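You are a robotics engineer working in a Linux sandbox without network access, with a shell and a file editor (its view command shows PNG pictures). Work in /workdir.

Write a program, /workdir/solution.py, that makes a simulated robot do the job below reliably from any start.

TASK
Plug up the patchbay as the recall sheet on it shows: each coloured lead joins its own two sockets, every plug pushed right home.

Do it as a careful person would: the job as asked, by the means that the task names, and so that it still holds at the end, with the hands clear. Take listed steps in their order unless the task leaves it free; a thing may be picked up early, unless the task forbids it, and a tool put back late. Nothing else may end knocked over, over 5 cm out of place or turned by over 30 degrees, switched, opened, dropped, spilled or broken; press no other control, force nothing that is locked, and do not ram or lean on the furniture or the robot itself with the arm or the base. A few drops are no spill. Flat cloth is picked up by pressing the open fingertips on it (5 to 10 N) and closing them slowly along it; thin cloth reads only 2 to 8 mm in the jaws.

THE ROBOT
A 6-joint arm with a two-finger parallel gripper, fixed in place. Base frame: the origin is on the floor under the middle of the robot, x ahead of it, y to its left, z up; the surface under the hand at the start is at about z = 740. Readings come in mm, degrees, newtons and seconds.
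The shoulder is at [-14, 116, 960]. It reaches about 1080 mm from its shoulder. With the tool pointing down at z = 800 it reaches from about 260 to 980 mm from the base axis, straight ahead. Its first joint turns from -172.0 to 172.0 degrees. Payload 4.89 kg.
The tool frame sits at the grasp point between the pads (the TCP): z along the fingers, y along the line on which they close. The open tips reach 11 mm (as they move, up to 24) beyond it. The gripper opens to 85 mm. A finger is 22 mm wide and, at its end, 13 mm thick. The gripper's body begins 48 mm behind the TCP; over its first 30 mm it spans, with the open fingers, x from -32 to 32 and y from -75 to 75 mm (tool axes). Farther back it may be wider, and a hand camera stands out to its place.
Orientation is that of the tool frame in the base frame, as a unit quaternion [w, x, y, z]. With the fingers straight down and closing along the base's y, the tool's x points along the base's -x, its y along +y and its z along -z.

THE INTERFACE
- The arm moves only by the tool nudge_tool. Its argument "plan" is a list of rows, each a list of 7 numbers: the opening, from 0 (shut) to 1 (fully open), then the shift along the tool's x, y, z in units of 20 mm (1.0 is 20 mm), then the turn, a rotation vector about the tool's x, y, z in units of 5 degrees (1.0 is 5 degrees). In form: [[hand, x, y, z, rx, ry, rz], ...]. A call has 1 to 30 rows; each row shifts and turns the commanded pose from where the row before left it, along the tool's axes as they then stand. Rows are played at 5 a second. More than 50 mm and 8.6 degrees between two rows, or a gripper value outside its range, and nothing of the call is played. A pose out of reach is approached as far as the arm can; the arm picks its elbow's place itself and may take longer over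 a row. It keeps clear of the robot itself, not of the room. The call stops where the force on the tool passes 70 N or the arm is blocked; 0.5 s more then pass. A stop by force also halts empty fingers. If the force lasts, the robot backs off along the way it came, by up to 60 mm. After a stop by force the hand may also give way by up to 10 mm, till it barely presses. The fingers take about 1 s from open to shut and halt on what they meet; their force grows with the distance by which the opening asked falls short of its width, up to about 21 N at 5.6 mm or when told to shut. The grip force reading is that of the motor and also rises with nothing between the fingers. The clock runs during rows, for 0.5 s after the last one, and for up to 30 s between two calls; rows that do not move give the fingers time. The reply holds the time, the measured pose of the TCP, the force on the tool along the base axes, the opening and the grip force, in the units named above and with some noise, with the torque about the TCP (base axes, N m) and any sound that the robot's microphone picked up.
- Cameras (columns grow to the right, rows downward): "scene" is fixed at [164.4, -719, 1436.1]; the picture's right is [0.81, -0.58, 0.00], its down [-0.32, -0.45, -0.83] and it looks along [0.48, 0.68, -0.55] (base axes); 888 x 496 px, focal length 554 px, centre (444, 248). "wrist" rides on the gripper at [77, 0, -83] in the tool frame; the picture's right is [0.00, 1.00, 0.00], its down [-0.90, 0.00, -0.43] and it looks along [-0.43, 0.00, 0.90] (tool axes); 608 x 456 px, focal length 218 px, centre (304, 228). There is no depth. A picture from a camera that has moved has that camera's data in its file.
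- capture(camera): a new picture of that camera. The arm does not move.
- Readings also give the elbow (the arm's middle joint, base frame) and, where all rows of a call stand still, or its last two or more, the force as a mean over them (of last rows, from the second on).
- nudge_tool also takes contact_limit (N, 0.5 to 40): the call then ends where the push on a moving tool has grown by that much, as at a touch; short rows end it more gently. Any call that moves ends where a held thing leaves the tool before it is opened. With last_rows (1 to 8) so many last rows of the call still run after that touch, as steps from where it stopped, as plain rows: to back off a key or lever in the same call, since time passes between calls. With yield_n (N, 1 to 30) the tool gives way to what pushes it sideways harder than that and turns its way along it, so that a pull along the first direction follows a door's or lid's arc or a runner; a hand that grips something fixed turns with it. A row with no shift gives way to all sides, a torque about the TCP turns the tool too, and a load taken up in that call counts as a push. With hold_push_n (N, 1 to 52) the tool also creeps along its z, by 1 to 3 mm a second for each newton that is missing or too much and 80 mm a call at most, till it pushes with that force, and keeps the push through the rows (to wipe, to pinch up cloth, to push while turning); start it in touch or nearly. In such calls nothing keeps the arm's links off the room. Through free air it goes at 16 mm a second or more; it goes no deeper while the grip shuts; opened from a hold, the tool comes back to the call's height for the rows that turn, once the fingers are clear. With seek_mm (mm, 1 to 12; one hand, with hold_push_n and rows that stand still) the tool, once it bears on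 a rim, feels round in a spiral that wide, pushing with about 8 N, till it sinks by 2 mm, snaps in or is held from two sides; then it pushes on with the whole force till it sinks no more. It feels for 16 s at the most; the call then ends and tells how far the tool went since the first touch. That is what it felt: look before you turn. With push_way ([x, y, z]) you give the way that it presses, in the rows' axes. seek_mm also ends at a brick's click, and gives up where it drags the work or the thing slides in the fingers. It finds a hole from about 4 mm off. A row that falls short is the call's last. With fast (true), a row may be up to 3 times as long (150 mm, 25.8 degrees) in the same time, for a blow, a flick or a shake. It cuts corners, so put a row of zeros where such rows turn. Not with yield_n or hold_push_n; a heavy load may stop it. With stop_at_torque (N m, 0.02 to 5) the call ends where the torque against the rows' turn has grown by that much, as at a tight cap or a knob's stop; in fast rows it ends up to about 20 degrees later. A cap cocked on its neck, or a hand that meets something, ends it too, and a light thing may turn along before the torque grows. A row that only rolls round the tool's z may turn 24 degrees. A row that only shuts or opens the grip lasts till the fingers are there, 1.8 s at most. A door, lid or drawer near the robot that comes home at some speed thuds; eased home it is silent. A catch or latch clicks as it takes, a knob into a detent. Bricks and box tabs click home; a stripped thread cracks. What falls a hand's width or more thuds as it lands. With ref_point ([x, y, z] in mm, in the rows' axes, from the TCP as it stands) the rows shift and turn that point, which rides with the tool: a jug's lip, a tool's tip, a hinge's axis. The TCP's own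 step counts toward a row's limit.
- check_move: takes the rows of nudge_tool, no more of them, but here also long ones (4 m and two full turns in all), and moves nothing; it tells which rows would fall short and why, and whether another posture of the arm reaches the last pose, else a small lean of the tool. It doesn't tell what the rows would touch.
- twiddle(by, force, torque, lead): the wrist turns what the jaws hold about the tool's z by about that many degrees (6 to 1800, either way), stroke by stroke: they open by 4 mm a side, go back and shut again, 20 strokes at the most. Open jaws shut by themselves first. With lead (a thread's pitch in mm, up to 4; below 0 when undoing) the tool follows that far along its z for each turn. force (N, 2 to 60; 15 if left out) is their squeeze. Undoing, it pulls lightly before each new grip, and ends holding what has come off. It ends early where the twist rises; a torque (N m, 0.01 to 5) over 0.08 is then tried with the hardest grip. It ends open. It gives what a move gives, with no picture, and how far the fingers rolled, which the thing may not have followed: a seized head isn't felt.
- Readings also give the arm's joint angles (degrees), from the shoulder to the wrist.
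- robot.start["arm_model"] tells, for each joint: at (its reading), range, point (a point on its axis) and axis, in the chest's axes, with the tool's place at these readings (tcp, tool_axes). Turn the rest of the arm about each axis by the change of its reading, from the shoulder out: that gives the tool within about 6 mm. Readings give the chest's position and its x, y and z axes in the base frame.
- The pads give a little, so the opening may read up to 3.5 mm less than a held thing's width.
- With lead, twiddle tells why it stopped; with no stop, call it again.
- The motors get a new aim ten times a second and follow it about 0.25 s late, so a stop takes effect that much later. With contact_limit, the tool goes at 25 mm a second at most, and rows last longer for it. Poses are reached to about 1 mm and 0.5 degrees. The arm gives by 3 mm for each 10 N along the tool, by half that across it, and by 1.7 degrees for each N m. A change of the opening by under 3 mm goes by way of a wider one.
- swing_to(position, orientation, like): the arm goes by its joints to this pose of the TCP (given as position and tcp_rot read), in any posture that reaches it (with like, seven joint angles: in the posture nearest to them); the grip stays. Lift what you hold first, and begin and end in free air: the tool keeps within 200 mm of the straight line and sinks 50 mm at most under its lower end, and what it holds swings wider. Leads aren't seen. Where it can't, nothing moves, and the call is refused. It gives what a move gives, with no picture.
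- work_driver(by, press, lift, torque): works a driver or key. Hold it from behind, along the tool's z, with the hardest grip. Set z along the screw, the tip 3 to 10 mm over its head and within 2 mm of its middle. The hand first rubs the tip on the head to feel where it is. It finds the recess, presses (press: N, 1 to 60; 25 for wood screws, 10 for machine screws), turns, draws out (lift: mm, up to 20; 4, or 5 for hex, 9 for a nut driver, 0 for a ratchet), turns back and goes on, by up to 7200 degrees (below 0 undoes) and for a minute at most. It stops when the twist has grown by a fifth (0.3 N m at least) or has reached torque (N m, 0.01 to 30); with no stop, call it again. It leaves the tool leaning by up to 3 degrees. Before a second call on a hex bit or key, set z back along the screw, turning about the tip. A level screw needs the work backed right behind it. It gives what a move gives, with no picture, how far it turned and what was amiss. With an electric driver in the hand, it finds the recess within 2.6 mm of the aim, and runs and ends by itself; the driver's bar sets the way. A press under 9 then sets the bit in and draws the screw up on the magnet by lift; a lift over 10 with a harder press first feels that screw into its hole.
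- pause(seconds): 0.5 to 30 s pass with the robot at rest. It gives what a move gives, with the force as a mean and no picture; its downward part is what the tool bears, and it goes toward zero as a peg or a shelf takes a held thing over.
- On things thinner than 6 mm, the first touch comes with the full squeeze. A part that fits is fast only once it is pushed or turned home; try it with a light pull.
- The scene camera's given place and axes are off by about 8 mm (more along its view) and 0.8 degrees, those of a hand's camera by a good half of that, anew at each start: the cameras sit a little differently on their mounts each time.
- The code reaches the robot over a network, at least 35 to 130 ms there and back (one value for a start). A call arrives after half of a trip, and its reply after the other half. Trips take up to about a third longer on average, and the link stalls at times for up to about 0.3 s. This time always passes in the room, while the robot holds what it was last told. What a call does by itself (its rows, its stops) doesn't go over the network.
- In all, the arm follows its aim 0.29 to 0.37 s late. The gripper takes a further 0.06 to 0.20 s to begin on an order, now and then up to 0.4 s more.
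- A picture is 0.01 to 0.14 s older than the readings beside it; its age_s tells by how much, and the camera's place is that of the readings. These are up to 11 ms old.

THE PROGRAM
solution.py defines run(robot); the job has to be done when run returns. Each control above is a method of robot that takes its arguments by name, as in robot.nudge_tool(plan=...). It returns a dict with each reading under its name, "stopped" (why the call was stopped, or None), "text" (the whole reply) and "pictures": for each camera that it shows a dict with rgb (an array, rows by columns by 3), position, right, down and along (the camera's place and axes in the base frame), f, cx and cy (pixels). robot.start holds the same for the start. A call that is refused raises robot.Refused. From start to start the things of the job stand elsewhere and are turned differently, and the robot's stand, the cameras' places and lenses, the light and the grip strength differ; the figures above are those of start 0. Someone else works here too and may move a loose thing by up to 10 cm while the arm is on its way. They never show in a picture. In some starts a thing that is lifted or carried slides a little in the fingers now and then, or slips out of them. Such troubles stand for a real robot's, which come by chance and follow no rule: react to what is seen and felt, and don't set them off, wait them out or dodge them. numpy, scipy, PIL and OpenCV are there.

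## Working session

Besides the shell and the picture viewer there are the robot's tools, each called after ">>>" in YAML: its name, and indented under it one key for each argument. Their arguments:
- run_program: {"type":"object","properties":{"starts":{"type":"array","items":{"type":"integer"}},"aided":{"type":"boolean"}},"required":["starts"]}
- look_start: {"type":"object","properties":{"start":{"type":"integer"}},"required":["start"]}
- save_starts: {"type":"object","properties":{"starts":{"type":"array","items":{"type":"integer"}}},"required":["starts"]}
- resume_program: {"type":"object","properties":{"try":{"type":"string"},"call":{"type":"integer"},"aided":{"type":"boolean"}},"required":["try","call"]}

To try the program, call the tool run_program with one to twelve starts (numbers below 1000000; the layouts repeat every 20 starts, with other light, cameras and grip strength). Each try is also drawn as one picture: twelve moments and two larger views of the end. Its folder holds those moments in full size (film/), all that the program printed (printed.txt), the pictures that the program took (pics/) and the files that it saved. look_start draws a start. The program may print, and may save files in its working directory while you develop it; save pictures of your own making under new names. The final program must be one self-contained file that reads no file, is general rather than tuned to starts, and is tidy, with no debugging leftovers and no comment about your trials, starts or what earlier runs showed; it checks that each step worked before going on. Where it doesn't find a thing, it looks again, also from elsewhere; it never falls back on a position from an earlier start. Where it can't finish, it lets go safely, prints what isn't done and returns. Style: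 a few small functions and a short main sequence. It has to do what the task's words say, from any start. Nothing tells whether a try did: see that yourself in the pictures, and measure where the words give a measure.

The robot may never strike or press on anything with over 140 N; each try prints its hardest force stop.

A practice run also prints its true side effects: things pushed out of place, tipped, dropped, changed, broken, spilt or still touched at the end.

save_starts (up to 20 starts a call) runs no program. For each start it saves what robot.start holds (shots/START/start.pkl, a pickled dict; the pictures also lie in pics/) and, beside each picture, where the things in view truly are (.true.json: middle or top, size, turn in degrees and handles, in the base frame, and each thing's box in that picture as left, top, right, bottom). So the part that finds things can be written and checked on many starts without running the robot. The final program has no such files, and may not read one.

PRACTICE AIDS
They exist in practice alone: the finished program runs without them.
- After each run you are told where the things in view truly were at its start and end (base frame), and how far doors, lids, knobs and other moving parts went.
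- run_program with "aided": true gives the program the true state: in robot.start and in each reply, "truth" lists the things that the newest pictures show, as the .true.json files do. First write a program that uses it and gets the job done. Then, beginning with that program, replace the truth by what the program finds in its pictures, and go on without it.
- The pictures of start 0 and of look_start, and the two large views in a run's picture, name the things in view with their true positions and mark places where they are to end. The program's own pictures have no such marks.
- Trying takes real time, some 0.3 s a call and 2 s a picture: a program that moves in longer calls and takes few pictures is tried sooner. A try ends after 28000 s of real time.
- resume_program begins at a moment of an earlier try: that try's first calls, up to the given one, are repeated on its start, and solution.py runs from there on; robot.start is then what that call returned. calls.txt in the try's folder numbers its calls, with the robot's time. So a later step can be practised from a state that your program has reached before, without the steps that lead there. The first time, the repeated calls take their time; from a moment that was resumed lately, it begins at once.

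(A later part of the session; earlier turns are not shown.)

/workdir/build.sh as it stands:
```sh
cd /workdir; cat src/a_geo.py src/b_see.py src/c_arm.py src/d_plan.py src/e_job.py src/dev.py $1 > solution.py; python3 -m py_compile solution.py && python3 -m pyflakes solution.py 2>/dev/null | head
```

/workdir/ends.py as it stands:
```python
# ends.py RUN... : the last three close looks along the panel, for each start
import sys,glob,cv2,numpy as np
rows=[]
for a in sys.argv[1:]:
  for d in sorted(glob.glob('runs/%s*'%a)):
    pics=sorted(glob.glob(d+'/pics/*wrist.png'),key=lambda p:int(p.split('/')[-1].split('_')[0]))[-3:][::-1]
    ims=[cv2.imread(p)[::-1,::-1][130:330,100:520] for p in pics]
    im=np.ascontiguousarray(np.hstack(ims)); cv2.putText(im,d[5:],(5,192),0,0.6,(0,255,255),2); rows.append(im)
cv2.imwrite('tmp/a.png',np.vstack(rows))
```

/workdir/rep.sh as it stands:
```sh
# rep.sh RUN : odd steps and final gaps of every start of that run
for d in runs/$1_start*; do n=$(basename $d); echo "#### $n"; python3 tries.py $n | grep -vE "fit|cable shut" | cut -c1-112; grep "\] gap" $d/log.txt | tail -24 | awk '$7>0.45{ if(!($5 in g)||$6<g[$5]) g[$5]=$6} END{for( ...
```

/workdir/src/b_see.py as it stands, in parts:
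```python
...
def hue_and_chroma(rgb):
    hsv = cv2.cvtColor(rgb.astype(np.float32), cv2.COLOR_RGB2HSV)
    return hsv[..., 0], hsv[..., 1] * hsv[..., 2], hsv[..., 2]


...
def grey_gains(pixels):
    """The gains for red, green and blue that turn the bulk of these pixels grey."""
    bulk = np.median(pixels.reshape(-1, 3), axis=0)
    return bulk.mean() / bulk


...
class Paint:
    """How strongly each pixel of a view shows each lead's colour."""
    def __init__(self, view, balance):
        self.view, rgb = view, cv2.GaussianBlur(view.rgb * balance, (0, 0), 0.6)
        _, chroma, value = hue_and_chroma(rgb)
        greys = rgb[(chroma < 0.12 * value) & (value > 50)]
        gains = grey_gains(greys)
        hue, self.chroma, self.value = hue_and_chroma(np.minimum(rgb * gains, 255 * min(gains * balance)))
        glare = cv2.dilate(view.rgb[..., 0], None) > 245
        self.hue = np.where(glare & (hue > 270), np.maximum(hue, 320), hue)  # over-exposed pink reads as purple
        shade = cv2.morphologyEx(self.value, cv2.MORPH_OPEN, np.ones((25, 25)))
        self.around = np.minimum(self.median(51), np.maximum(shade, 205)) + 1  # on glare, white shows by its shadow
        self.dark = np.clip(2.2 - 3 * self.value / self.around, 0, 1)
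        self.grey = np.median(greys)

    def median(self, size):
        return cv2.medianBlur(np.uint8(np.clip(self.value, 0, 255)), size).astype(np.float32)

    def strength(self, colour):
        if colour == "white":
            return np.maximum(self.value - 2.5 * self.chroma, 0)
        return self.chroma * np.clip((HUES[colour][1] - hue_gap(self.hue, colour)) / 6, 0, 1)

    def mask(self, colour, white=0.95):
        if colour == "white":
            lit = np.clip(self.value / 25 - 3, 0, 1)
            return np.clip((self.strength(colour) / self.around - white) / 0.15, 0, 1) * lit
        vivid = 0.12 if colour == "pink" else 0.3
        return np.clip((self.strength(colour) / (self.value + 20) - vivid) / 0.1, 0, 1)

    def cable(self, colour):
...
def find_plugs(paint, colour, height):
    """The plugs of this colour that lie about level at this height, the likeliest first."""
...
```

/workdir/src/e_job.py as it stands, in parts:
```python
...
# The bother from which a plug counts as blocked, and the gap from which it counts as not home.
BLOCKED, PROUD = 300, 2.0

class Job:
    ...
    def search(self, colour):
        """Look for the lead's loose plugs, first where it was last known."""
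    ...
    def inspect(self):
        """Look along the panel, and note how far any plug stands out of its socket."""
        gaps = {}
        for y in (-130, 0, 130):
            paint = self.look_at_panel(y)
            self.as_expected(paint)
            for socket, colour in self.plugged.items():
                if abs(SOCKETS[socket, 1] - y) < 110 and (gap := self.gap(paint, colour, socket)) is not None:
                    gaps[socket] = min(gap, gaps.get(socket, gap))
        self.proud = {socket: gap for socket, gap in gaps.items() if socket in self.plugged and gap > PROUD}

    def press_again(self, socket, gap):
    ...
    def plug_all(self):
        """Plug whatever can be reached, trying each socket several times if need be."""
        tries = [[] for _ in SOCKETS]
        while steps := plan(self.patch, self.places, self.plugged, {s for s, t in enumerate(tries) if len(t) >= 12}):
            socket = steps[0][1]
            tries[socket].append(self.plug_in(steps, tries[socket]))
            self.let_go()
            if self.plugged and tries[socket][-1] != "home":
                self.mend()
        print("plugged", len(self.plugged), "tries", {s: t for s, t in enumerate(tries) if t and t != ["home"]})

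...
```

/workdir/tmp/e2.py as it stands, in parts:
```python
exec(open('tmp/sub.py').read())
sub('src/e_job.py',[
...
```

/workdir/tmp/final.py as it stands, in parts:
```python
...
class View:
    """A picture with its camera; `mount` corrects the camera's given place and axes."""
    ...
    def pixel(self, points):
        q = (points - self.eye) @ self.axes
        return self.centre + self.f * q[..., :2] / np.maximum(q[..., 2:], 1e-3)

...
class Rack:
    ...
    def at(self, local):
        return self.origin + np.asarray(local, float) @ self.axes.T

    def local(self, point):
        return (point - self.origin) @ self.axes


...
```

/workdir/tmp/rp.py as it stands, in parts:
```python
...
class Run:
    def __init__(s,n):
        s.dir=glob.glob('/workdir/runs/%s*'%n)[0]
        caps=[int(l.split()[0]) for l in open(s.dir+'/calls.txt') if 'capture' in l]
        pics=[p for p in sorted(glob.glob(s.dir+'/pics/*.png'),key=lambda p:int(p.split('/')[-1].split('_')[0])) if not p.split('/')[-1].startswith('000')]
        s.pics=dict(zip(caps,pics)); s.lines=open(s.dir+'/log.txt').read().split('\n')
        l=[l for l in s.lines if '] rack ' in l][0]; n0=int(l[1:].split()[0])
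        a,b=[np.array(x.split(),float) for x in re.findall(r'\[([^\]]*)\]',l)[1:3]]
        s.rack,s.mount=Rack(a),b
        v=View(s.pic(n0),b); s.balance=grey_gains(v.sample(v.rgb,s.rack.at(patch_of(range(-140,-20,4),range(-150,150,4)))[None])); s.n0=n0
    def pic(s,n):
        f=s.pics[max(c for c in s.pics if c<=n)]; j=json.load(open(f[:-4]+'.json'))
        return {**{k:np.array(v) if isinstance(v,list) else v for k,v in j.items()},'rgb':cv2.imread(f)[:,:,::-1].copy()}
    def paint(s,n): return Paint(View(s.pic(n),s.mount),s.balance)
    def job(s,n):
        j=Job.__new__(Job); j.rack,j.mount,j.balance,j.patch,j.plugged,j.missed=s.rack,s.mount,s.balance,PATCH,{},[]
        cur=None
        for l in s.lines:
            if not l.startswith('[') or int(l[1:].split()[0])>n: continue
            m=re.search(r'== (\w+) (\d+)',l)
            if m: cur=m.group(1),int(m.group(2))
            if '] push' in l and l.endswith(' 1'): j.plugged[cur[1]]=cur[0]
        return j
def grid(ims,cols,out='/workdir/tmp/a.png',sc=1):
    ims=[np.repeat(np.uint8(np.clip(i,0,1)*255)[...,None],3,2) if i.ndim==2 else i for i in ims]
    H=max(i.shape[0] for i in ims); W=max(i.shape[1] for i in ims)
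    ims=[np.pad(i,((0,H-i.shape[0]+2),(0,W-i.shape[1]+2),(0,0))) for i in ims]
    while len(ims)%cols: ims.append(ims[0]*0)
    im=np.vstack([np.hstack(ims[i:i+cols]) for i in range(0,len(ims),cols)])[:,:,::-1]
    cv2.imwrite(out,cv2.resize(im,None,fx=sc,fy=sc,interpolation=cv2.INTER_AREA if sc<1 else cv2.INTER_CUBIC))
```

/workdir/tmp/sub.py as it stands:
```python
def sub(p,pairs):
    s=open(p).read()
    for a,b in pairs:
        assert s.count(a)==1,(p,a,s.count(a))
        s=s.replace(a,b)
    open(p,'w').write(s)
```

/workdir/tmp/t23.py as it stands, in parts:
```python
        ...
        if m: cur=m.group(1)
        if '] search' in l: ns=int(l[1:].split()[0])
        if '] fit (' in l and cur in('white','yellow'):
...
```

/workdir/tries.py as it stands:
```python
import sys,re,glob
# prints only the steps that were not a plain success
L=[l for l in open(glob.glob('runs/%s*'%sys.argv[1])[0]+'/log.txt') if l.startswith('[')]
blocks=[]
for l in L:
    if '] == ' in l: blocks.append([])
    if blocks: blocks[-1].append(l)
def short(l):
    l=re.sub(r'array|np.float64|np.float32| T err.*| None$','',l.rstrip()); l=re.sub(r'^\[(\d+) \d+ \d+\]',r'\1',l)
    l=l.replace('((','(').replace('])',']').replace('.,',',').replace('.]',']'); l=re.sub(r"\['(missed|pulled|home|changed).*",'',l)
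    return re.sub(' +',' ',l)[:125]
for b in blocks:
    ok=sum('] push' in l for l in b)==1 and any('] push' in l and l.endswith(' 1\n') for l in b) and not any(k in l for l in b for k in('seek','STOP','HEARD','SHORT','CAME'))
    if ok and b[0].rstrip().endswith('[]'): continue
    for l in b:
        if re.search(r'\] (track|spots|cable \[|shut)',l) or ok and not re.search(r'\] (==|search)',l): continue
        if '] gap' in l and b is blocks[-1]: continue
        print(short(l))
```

```bash
cd /workdir; sh rep.sh 028; python3 ends.py 028
```

```text
#### 028_start125
330 == orange 6 0.00 []
332 search (-300, -45) []
334 search (-410, -31) []
336 search (-200, -300) []
338 search (-200, 0) []
340 search (-200, 300) []
342 gap 6 0.00 0.00
348 down [-2.6 1.8 0.9] [-0.1 -1. 0.3] 18.00
351 pulled [-298.5 -60.9 45.6] 3.60 [ 0.4 0.3 -0.4]
355 gap 12 2.27 0.40
355 gap 5 0.29 0.60
355 gap 13 0.83 1.00
355 gap 14 0.59 1.00
355 gap 7 0.98 0.93
355 gap 15 0.36 0.47
357 gap 2 1.48 1.00
357 gap 10 1.39 0.73
357 gap 12 1.15 0.73
357 gap 11 1.06 0.67
357 gap 5 1.94 0.73
357 gap 3 1.60 0.87
357 gap 13 1.14 0.40
357 gap 4 1.62 1.00
359 gap 9 1.66 1.00
359 gap 2 1.97 1.00
359 gap 8 1.86 1.00
359 gap 1 2.19 1.00
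359 gap 10 1.86 0.87
359 gap 0 1.83 0.80
359 gap 3 2.50 0.80
359 PRESS AGAIN 1 2.19 0.00
367 push [-1.5 -0.1 0.3] [-18.5 -0.9 0.3] 0
370 gap 1 1.44 0.87
374 gap 12 2.15 0.27
374 gap 5 0.51 0.67
374 gap 13 1.48 0.93
374 gap 14 1.12 1.00
374 gap 7 1.35 0.87
374 gap 15 1.33 0.60
376 gap 2 1.57 1.00
376 gap 10 1.56 0.87
376 gap 12 1.91 0.80
376 gap 11 1.10 0.73
376 gap 5 1.55 0.60
376 gap 3 1.74 0.93
376 gap 13 1.48 0.53
376 gap 4 1.73 1.00
378 gap 9 1.64 1.00
378 gap 2 2.01 1.00
378 gap 8 1.81 1.00
378 gap 1 1.99 0.93
378 gap 10 2.16 0.93
378 gap 0 1.62 0.60
378 gap 3 2.30 0.80
378 == orange 6 0.00 
380 search (-298, -11) []
382 search (-408, -8) []
384 search (-200, -300) [([-301, -28, 7], 108, 0.56, (37.0))]
1.2 1.7 1.3 1.2 1.1 0.1 0.7 1.1 1.4 1.4 1.8 0.5 1.0 0.8 0.6 0.6 
#### 028_start211
82 == green 1 0.00 []
84 search (-220, 319) [([-223, 337, 7], 76, 0.85, (42.0))]
88 down [-0.8 0.9 2.3] [-1.2 0.8 0.9] 18.00
93 grip [ 4.6 -0. -23.2 0. 0.3] [ 4.8 0. -22.9 0. 0.2] 0.93 13.60
95 enter [-21.1 0.4 -2.1] [-5.5 -1.9 1.7]
96 push [-10.3 0.7 -0.7] [ 0.4 -3.2 3. ] 0
99 gap 1 11.41 1.00
104 push [-0.9 -0. 0.8] [-0.6 1.4 -0.7] 1
106 == red 10 38.00 []
110 search (-113, 187) [([-65, 174, 7], -36, 0.78, (353.0)), ([-118, 154, 7], -76, 0.68, (394.0))]
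116 down [ 1. -0.4 0.2] [-0.1 0. 0.1] 18.00
120 pulled [-300.8 325.4 44.5] 4.30 [-0.6 -0.4 0.2]
126 gap 2 0.37 0.93
128 gap 9 -0.01 1.00
128 gap 2 0.41 0.93
128 gap 8 0.22 1.00
128 gap 1 0.16 1.00
128 == red 10 38.00 
132 search (-100, 292) [([-169, 169, 7], -44, 1.0, (314.0)), ([-94, 276, 7], -20, 0.94, (6.0))]
274 == blue 14 0.00 []
278 search (-106, -86) [([ -98, -109, 7], -4, 0.63, (354.0))]
284 down [0.4 2.3 0.1] [ 0.1 0.1 -0.1] 18.00
288 pulled [-301.2 321.1 46.9] 4.20 [-0.4 -0.4 -0.4]
292 gap 12 0.63 0.67
292 gap 5 -0.09 1.00
292 gap 13 -0.13 1.00
294 gap 2 0.01 1.00
294 gap 10 -0.35 1.00
294 gap 12 -0.12 1.00
294 gap 11 -0.40 1.00
294 gap 5 -0.27 0.87
294 gap 3 0.07 1.00
294 gap 13 -0.31 0.73
296 gap 9 -0.19 1.00
296 gap 2 0.31 1.00
296 gap 8 0.01 1.00
296 gap 1 0.25 1.00
296 gap 10 -0.10 1.00
296 gap 0 0.10 1.00
296 gap 3 0.32 1.00
296 == blue 14 0.00 
300 search (-100, 292) [([-119, 265, 7], -20, 0.97, (94.0)), ([-112, 241, 7], -36, 0.96, (43.0))]
304 down [ 1.3 -2. 11.9] [-0.5 0.2 0.4] 18.00
307 down [-0.4 -0.3 -0.7] [ 0.5 0.4 -0.2] 22.00
309 slid [-0.2 -0.7 1.1] [ 0.7 -0.3 0.2]
314 gap 12 0.49 0.67
314 gap 5 0.02 1.00
314 gap 13 0.03 1.00
316 gap 2 0.45 1.00
316 gap 10 0.20 1.00
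316 gap 12 0.11 1.00
316 gap 11 -0.11 1.00
316 gap 5 -0.21 1.00
316 gap 3 0.33 1.00
316 gap 13 0.06 0.67
318 gap 9 -0.17 1.00
318 gap 2 0.30 1.00
318 gap 8 -0.08 1.00
318 gap 1 0.36 1.00
318 gap 10 -0.06 1.00
318 gap 0 0.08 1.00
318 gap 3 0.24 1.00
318 == blue 14 0.00 
322 search (-112, 241) [([-126, 278, 7], -12, 0.97, (41.0)), ([-113, 241, 7], -36, 0.91, (7.0))]
-0.3 0.2 0.0 -0.2 -0.1 -0.5 0.0 -0.4 -0.2 -0.4 -0.3 -0.5 -0.4 -0.5 -0.6 -0.6 
#### 028_start245
0.7 1.0 0.9 0.6 0.7 0.5 0.2 0.3 0.8 0.6 0.7 0.4 0.5 0.7 0.2 0.3 
#### 028_start248
198 == yellow 3 0.00 []
200 search (-300, 131) [([-246, 146, 7], 92, 0.93, (11.0))]
204 down [ 0.3 0.1 -2.6] [0.1 0.1 0.3] 18.00
209 grip [ 4.9 0. -17.9 0. -0.1] [ 4.7 -0. -17.9 0. 1. ] 0.93 14.00
212 enter [-29.2 0.3 0.2] [-0.5 -0.1 0.8]
213 STOP stopped in row 3: it sank and bears again, or is held from two sides; the c
213 seek [-12.5 0.2 2.3] [-0.3 1.2 -0.5]
214 push [-0.6 0.6 2.1] [-0.6 0.2 -0.9] 1
239 == blue 14 0.00 []
243 search (-137, -56) [([-125, -76, 7], 4, 1.0, (392.0))]
249 down [ 0.5 -0.2 0.3] [ 0.6 -0.1 -0.3] 18.00
253 pulled [-300.1 325.9 45.2] 4.50 [-0.6 -0.7 -0.6]
257 gap 12 0.23 0.60
257 gap 5 0.21 1.00
257 gap 13 0.21 1.00
259 gap 2 0.81 1.00
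259 gap 10 0.52 0.93
259 gap 12 0.56 1.00
259 gap 11 0.40 1.00
259 gap 5 0.24 1.00
259 gap 3 0.49 1.00
259 gap 13 0.58 0.67
261 gap 9 0.54 1.00
261 gap 2 0.75 1.00
261 gap 8 0.79 1.00
261 gap 1 0.76 1.00
261 gap 10 0.36 1.00
261 gap 0 0.86 1.00
261 gap 3 0.52 1.00
261 == blue 14 0.00 
265 search (-100, 292) [([-118, 270, 7], -20, 0.98, (5.0)), ([-90, 320, 7], -20, 0.97, (5.0))]
319 == orange 15 38.00 []
323 search (-139, -269) [([-128, -281, 7], -4, 1.0, (73.0)), ([-152, -257, 7], -12, 0.99, (73.0))]
327 down [ 0.5 -1.3 11.6] [0.6 0.3 0.7] 18.00
330 down [ 0.7 -1. -0.6] [ 0.4 -0.1 3.5] 22.00
332 SHORT [ 744.1 -330.5 766.4] [ 693.9 -325.2 766.3] {'contact_limit': 5} [-0.1 -0.3 0.7]
332 slid [50.2 -5.3 -0.5] [-0.1 -0.3 0.7]
337 gap 12 0.57 0.60
337 gap 5 1.03 1.00
337 gap 13 0.90 1.00
337 gap 14 0.65 1.00
337 gap 7 0.88 1.00
339 gap 2 1.15 1.00
339 gap 10 0.91 0.93
339 gap 12 1.02 1.00
339 gap 11 0.69 1.00
339 gap 5 1.03 1.00
339 gap 3 1.07 1.00
339 gap 13 0.84 0.60
339 gap 4 0.78 1.00
341 gap 9 1.05 1.00
341 gap 2 1.32 1.00
341 gap 8 1.19 1.00
341 gap 1 1.49 1.00
341 gap 10 0.84 1.00
341 gap 0 1.26 1.00
341 gap 3 1.47 1.00
341 == orange 15 38.00 ['made room']
345 search (-128, -281) [([-128, -281, 7], -4, 1.0, (65.0)), ([-152, -258, 7], -12, 0.99, (81.0))]
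349 down [ 0.2 -0.8 10.6] [ 0.2 -0.3 1.2] 18.00
353 gap 12 0.89 0.53
353 gap 5 0.92 1.00
353 gap 13 0.70 1.00
353 gap 14 0.48 1.00
353 gap 7 0.68 1.00
355 gap 2 1.40 1.00
355 gap 10 1.16 1.00
355 gap 12 1.34 1.00
355 gap 11 0.75 0.93
355 gap 5 1.34 1.00
355 gap 3 1.26 1.00
355 gap 13 1.17 0.60
355 gap 4 0.94 1.00
357 gap 9 1.12 1.00
357 gap 2 1.35 1.00
357 gap 8 1.24 1.00
357 gap 1 1.39 1.00
357 gap 10 0.94 1.00
357 gap 0 1.37 1.00
357 gap 3 1.22 1.00
357 == orange 15 38.00 ['made room', 'missed']
361 search (-128, -281) [([-152, -256, 7], -12, 1.0, (71.0)), ([-128, -280, 7], -4, 0.98, (370.0))]
365 down [ 0.2 -1.7 3.9] [0.4 0.2 1.2] 18.00
368 down [ 0.5 -0.6 6.6] [ 0.5 -0.2 0.7] 22.00
372 gap 12 0.75 0.60
372 gap 5 0.71 1.00
372 gap 13 0.84 1.00
372 gap 14 0.37 1.00
372 gap 7 0.64 1.00
374 gap 2 1.31 1.00
374 gap 10 1.03 1.00
374 gap 12 0.97 1.00
374 gap 11 0.66 0.93
374 gap 5 1.11 1.00
374 gap 3 1.32 1.00
374 gap 13 1.07 0.60
374 gap 4 0.88 1.00
376 gap 9 1.05 1.00
376 gap 2 1.35 1.00
376 gap 8 1.08 1.00
376 gap 1 1.29 1.00
376 gap 10 0.82 1.00
376 gap 0 1.22 1.00
376 gap 3 1.37 1.00
376 == orange 15 38.00 ['made room', 'missed', 'missed']
380 search (-152, -256) [([-152, -257, 7], -12, 1.0, (368.0)), ([-128, -281, 7], -4, 0.99, (370.0))]
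386 down [-1. 0.5 0.5] [-1.1 0.9 0.2] 18.00
390 pulled [-300. -325.5 45. ] 4.30 [0.1 0.1 0.6]
394 gap 12 0.69 0.60
394 gap 5 1.08 1.00
394 gap 13 0.82 1.00
394 gap 14 0.76 1.00
394 gap 7 0.76 1.00
396 gap 2 1.32 1.00
396 gap 10 1.04 1.00
396 gap 12 1.17 1.00
396 gap 11 0.86 1.00
396 gap 5 1.14 1.00
396 gap 3 1.27 1.00
396 gap 13 1.03 0.60
396 gap 4 0.88 1.00
398 gap 9 0.83 1.00
398 gap 2 1.23 1.00
398 gap 8 1.01 1.00
398 gap 1 1.08 1.00
398 gap 10 0.86 1.00
398 gap 0 0.96 0.87
398 gap 3 0.99 1.00
398 == orange 15 38.00 ['made room', 'missed', 'missed', 'pulled']
402 search (-100, -292) [([-117, -332, 7], 12, 1.0, (4.0)), ([-179, -224, 7], 36, 0.99, (15.0))]
0.6 0.7 0.7 0.6 0.3 0.6 0.8 0.6 0.6 0.4 0.4 -0.1 0.4 0.5 0.4 0.6 
#### 028_start254
168 == yellow 12 0.00 []
172 search (-107, 108) [([-97, 135, 7], 4, 0.74, (410.0))]
178 down [0.3 0.1 1. ] [ 0.2 0.2 -0.4] 18.00
182 pulled [-301. 324.9 46.2] 4.40 [-0.4 0.4 0.8]
188 gap 2 0.64 1.00
188 gap 10 0.66 1.00
188 gap 11 0.25 0.67
190 gap 9 0.46 1.00
190 gap 2 0.72 1.00
190 gap 8 0.52 1.00
190 gap 1 0.81 1.00
190 gap 10 0.69 1.00
190 gap 0 0.30 0.87
190 == yellow 12 0.00 
194 search (-100, 292) [([-124, 224, 7], -28, 0.94, (12.0)), ([-115, 272, 7], -20, 0.84, (16.0))]
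269 == blue 14 0.00 []
273 search (-117, 15) [([-205, 80, 7], -20, 0.97, (406.0))]
279 down [ 0.3 -0.5 1.1] [-0.6 -0.9 0.8] 18.00
283 pulled [-300.7 323.9 44.1] 4.40 [-0.1 0.6 0.4]
287 gap 12 0.65 0.60
287 gap 5 -0.14 0.93
287 gap 13 -0.18 1.00
289 gap 2 0.39 1.00
289 gap 10 0.39 0.93
289 gap 11 0.04 1.00
289 gap 12 0.22 0.80
289 gap 3 0.39 0.93
289 gap 5 0.86 0.80
289 gap 13 0.24 0.53
291 gap 9 0.43 1.00
291 gap 2 0.64 1.00
291 gap 8 0.26 1.00
291 gap 1 0.67 1.00
291 gap 10 0.28 1.00
291 gap 0 0.29 0.87
291 gap 3 0.71 1.00
291 == blue 14 0.00 
295 search (-100, 292) [([-95, 332, 7], -12, 0.84, (17.0)), ([-177, 231, 7], -36, 0.79, (27.0))]
312 == blue 4 0.00 []
314 search (-300, -293) [([-272, -281, 7], -108, 0.86, (68.0))]
318 down [ 0.2 0.7 12.5] [0.5 0.4 0.8] 18.00
321 down [ 1.1 0.6 -1.5] [-0.1 0.9 0.2] 22.00
323 slid [-1.3 0.3 -1.3] [ 0.1 -0.5 0.1]
328 gap 12 0.96 0.53
328 gap 5 0.41 0.87
328 gap 13 0.42 1.00
328 gap 14 0.38 1.00
330 gap 2 0.96 1.00
330 gap 10 0.89 0.93
330 gap 11 0.38 1.00
330 gap 12 0.68 1.00
330 gap 3 0.93 1.00
330 gap 5 0.91 0.93
330 gap 13 0.70 0.60
332 gap 9 0.73 1.00
332 gap 2 0.94 1.00
332 gap 8 0.83 1.00
332 gap 1 1.18 1.00
332 gap 10 0.79 1.00
332 gap 0 0.81 0.93
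332 gap 3 0.92 1.00
332 == blue 4 0.00 ['made room']
334 search (-272, -281) [([-270, -279, 7], -108, 0.83, (21.0))]
0.1 0.6 0.5 0.5 0.6 -0.1 -0.2 0.1 0.2 0.3 0.5 0.4 0.2 -0.1 0.1 -0.0 
#### 028_start268
248 == blue 14 0.00 []
252 search (-137, -55) [([-126, -76, 7], 4, 1.0, (356.0))]
258 down [-0.5 -1.5 0.8] [-0.2 0.6 0.3] 18.00
262 pulled [-300.8 324.1 47.7] 4.30 [-1. -2.2 1.6]
266 gap 12 0.25 0.60
266 gap 5 0.13 1.00
266 gap 13 1.00 1.00
268 gap 2 0.23 1.00
268 gap 10 0.16 1.00
268 gap 12 0.15 1.00
268 gap 11 -0.16 0.93
268 gap 5 0.11 1.00
268 gap 3 0.39 1.00
268 gap 13 1.15 0.67
270 gap 9 0.15 1.00
270 gap 2 0.45 1.00
270 gap 8 0.18 1.00
270 gap 1 0.62 1.00
270 gap 10 0.33 1.00
270 gap 0 0.31 1.00
270 gap 3 0.58 0.93
270 == blue 14 0.00 
274 search (-100, 292) [([-113, 273, 7], -12, 0.96, (97.0)), ([-105, 251, 7], -28, 0.96, (64.0))]
278 down [-0.2 -0.8 11.8] [-0.5 0.4 1. ] 18.00
281 down [ 0.4 0.5 -0.5] [1.5 0.4 1. ] 22.00
283 slid [ 0.3 -0.3 0.5] [ 0.2 0.2 -0.2]
288 gap 12 0.22 0.67
288 gap 5 -0.02 1.00
288 gap 13 1.03 1.00
290 gap 2 0.07 1.00
290 gap 10 0.01 1.00
290 gap 12 0.08 1.00
290 gap 11 -0.37 1.00
290 gap 5 -0.02 1.00
290 gap 3 0.32 1.00
290 gap 13 0.92 0.67
292 gap 9 0.07 1.00
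292 gap 2 0.43 1.00
292 gap 8 0.22 1.00
292 gap 1 0.49 1.00
292 gap 10 0.15 1.00
292 gap 0 0.14 1.00
292 gap 3 0.66 1.00
292 == blue 14 0.00 
296 search (-113, 273) [([-146, 286, 7], -20, 0.96, (32.0)), ([-148, 253, 7], -36, 0.94, (13.0))]
352 == orange 15 38.00 []
356 search (-140, -270) [([-152, -257, 7], -12, 1.0, (81.0)), ([-129, -279, 7], -4, 0.99, (42.0))]
360 down [ 1.2 0.3 12.3] [-1.4 0.4 0.7] 18.00
363 down [ 0. 0.6 -0.7] [-0.2 0.1 2.3] 22.00
365 slid [-0.2 0.7 -0.5] [ 0.3 0.3 -0.4]
370 gap 12 0.01 0.67
370 gap 5 -0.18 1.00
370 gap 13 0.94 1.00
370 gap 14 -0.38 1.00
370 gap 7 0.20 1.00
372 gap 2 0.14 1.00
372 gap 10 0.02 1.00
372 gap 12 -0.24 1.00
372 gap 11 -0.43 0.87
372 gap 5 0.04 1.00
372 gap 3 0.28 1.00
372 gap 13 1.26 0.73
372 gap 4 0.26 1.00
374 gap 9 -0.50 1.00
374 gap 2 -0.24 1.00
374 gap 8 -0.30 1.00
374 gap 1 0.09 1.00
374 gap 10 -0.41 1.00
374 gap 0 -0.24 1.00
374 gap 3 0.10 1.00
374 == orange 15 38.00 ['made room']
378 search (-129, -279) [([-187, -244, 7], -12, 1.0, (7.0)), ([-153, -277, 7], -4, 0.97, (36.0))]
-0.2 0.4 0.3 0.1 0.6 0.4 0.3 0.3 0.0 -0.1 0.1 -0.1 0.3 1.4 0.0 0.3 
```

View /workdir/tmp/a.png

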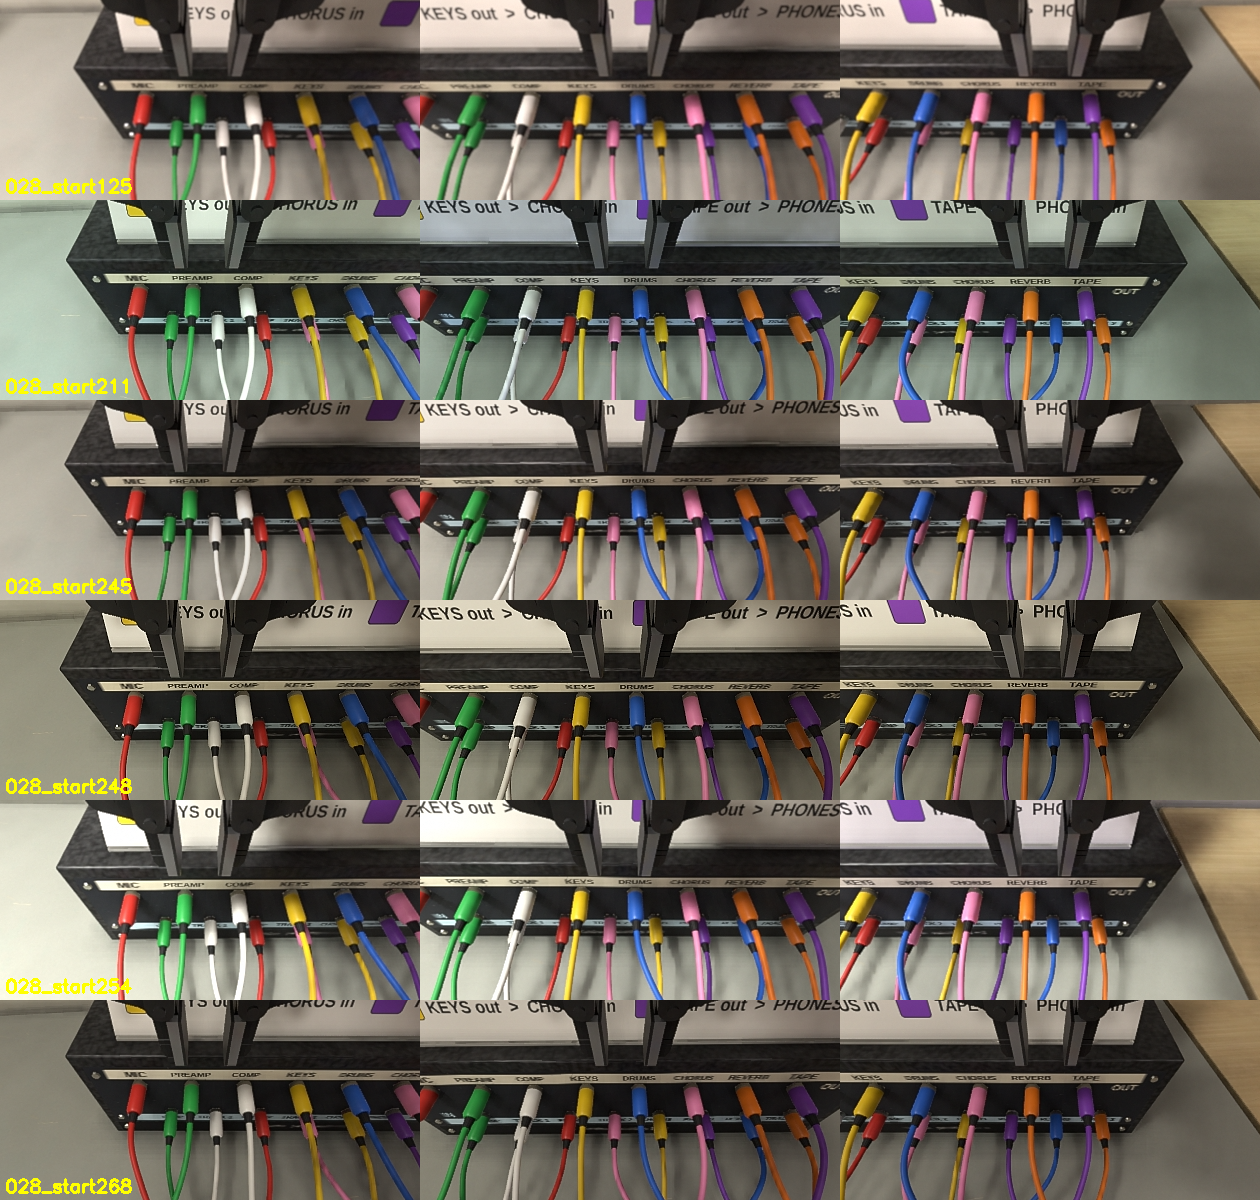

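```bash
cd /workdir; sed -i "s/if re.search(r'\\\\\] (track|spots|cable \\\\\[|shut)',l)/if re.search(r'\\\\] (track|spots|cable \\\\[|shut|gap)',l)/" tries.py; grep -n "track|spots" tries.py; cat > tmp/t24.py <<'E'
exec(open('/workdir/tmp/rp.py').read())
r=Run('028_start125'); ims=[]
for n in (332,384):
    p=r.paint(n); ims+= [p.view.rgb[::-1,::-1][100:], p.mask('orange')[::-1,::-1][100:], p.mask('yellow')[::-1,::-1][100:]]
    px=p.view.pixel(r.rack.at([-301,-28,7])).astype(int)
    print(p.view.rgb[px[1]-7:px[1]+8,px[0]].T); print(p.hue[px[1]-7:px[1]+8,px[0]])
grid(ims,3,sc=0.85)
E
python3 tmp/t24.py
```

```text
16:        if re.search(r'\] (track|spots|cable \[|shut|gap)',l) or ok and not re.search(r'\] (==|search)',l): continue
[[220 218 216 216 211 208 201 198 189 180 184 195 220 242 252]
 [210 208 206 205 200 197 190 188 180 170 164 154 150 151 159]
 [196 194 193 192 187 183 176 174 167 157 150 131 107  81  63]]
[215.57 213.48 216.08 220.59 219.46 217.76 215.8  211.7  213.09 282.78  10.09  18.14  22.97  27.59  32.04]
[[180 180 185 197 210 236 245 249 255 255 255 255 255 255 255]
 [171 167 163 154 138 140 144 159 185 205 211 206 203 186 165]
 [160 157 151 133  99  79  67  81 114 143 152 147 140 115  85]]
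[233.38 324.08   5.79  16.1   20.79  24.06  26.8   29.    31.42  34.45  35.85  34.83  33.8   31.45  29.5 ]
```

View /workdir/tmp/a.png

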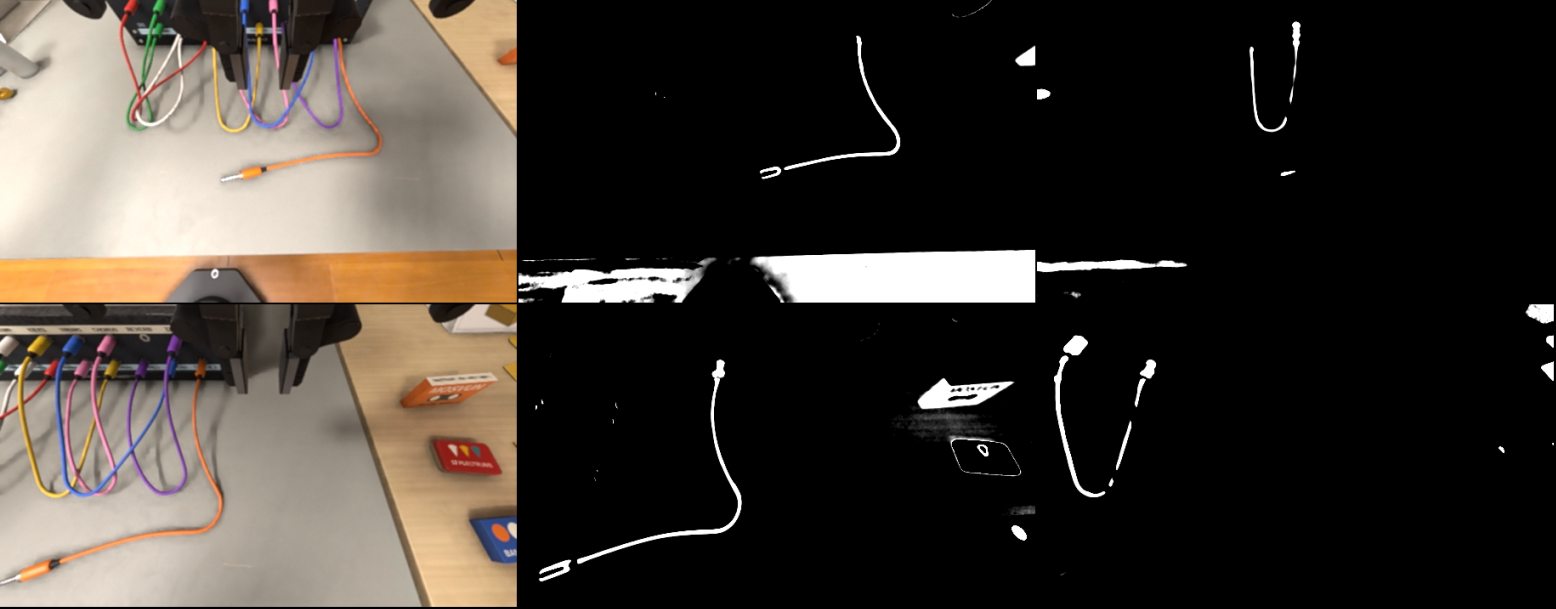

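```bash
cd /workdir; cat > tmp/t25.py <<'E'
import sys
exec(open('/workdir/tmp/rp.py').read())
class A(Paint):
    def mask(s,c,white=0.95):
        m=Paint.mask(s,c,white)
        if c=='white': return m
        g=(cv2.dilate(s.view.rgb.max(2),None)>245)&(s.chroma>0.08*s.value)
        return np.where(g,cv2.morphologyEx(m,cv2.MORPH_CLOSE,np.ones((13,13))),m)
class B(Paint):
    def __init__(s,v,b):
        Paint.__init__(s,v,b)
        rgb=cv2.GaussianBlur(v.rgb*b,(0,0),0.6); _,ch,va=hue_and_chroma(rgb); rgb=rgb*grey_gains(rgb[(ch<0.12*va)&(va>50)])
        g=cv2.GaussianBlur(v.rgb.max(2),(0,0),0.6)>243
        w=(~g+0.02)*s.chroma**2
        near=hue_and_chroma(cv2.GaussianBlur(rgb*w[...,None],(0,0),2.5))[0]
        s.hue=np.where(g,near,hue_and_chroma(rgb)[0])
for name in sys.argv[1:]:
    r=Run(name); cur=None; out=[]
    for i,l in enumerate(r.lines):
        m=re.search(r'== (\w+) (\d+)',l)
        if m: cur=m.group(1); ns=[]
        if '] search' in l: ns.append(int(l[1:].split()[0]))
        if '] fit (' in l and cur!='white':
            n=int(l[1:].split()[0]); at=np.array(re.search(r'\[([^\]]*)\]',l[l.index('fit'):]).group(1).split(','),float)
            j=r.job(n)
            for k in (ns[0],n):
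                s=[]
                for P in (Paint,A,B):
                    p=P(View(r.pic(k),r.mount),r.balance); c=find_plugs(p,cur,r.rack.table+7)
                    s.append(int(100*max([q.score for q in c if np.linalg.norm(r.rack.local(q.middle)[:2]-at[:2])<15]+[0])))
                if max(s)-min(s)>3: out.append('%s%d %s'%(cur[:3],k,s))
    print(name[-3:],' | '.join(out),flush=True)
E
(python3 tmp/t25.py 028_start125 028_start245 027_start273 > tmp/o1.txt 2>&1 &  python3 tmp/t25.py 028_start254 028_start211 021_start122 > tmp/o2.txt 2>&1; wait); cat tmp/o1.txt tmp/o2.txt | cut -c1-600
```

```text
125 gre86 [87, 91, 87] | red129 [93, 98, 93] | pin167 [79, 81, 73] | pin193 [96, 96, 81] | blu274 [90, 100, 92] | ora380 [0, 84, 84] | ora389 [47, 43, 43]
245 pin183 [75, 82, 64] | yel201 [72, 86, 72] | ora321 [89, 95, 89]
273 gre80 [83, 89, 83] | gre144 [84, 91, 84] | red166 [88, 94, 88] | pin205 [71, 78, 60] | yel245 [92, 99, 92] | pin283 [0, 46, 0] | pin287 [98, 98, 80] | blu369 [86, 92, 86] | pur428 [73, 85, 73]
254 gre84 [87, 95, 87] | red125 [92, 97, 92] | pin152 [96, 99, 83] | yel194 [92, 97, 92] | pin229 [0, 68, 0] | blu295 [84, 88, 84] | pur351 [84, 88, 84] | ora390 [73, 87, 76]
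211 red154 [82, 92, 82] | pin220 [78, 92, 66] | pur366 [86, 93, 86] | ora408 [89, 99, 94]
122 
```

```bash
cd /workdir; cat > tmp/e3.py <<'E'
exec(open('tmp/sub.py').read())
sub('src/b_see.py',[
('''        glare = cv2.dilate(view.rgb[..., 0], None) > 245
        self.hue = np.where(glare & (hue > 270), np.maximum(hue, 320), hue)  # over-exposed pink reads as purple
''','''        clipped = cv2.dilate(view.rgb, None) > 245
        self.hue = np.where(clipped[..., 0] & (hue > 270), np.maximum(hue, 320), hue)  # glaring pink reads as purple
        self.highlights = clipped.any(axis=2) & (self.chroma > 0.08 * self.value)
'''),
('''        return np.clip((self.strength(colour) / (self.value + 20) - vivid) / 0.1, 0, 1)
''','''        mask = np.clip((self.strength(colour) / (self.value + 20) - vivid) / 0.1, 0, 1)
        return np.where(self.highlights, cv2.morphologyEx(mask, cv2.MORPH_CLOSE, np.ones((13, 13))), mask)
'''),
])
sub('src/e_job.py',[
('''        self.proud = {socket: gap for socket, gap in gaps.items() if socket in self.plugged and gap > PROUD}
''','''        usual = np.median([0, 0, *gaps.values()])
        self.proud = {socket: gap for socket, gap in gaps.items() if socket in self.plugged and gap > usual + PROUD}
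'''),
('BLOCKED, PROUD = 300, 2.0','BLOCKED, PROUD = 300, 1.8'),
('''            if self.plugged and tries[socket][-1] != "home":
''','''            if self.plugged and tries[socket][-1] not in ("home", "made room"):
'''),
])
E
python3 tmp/e3.py; sh build.sh
```

```text
(no output)
```

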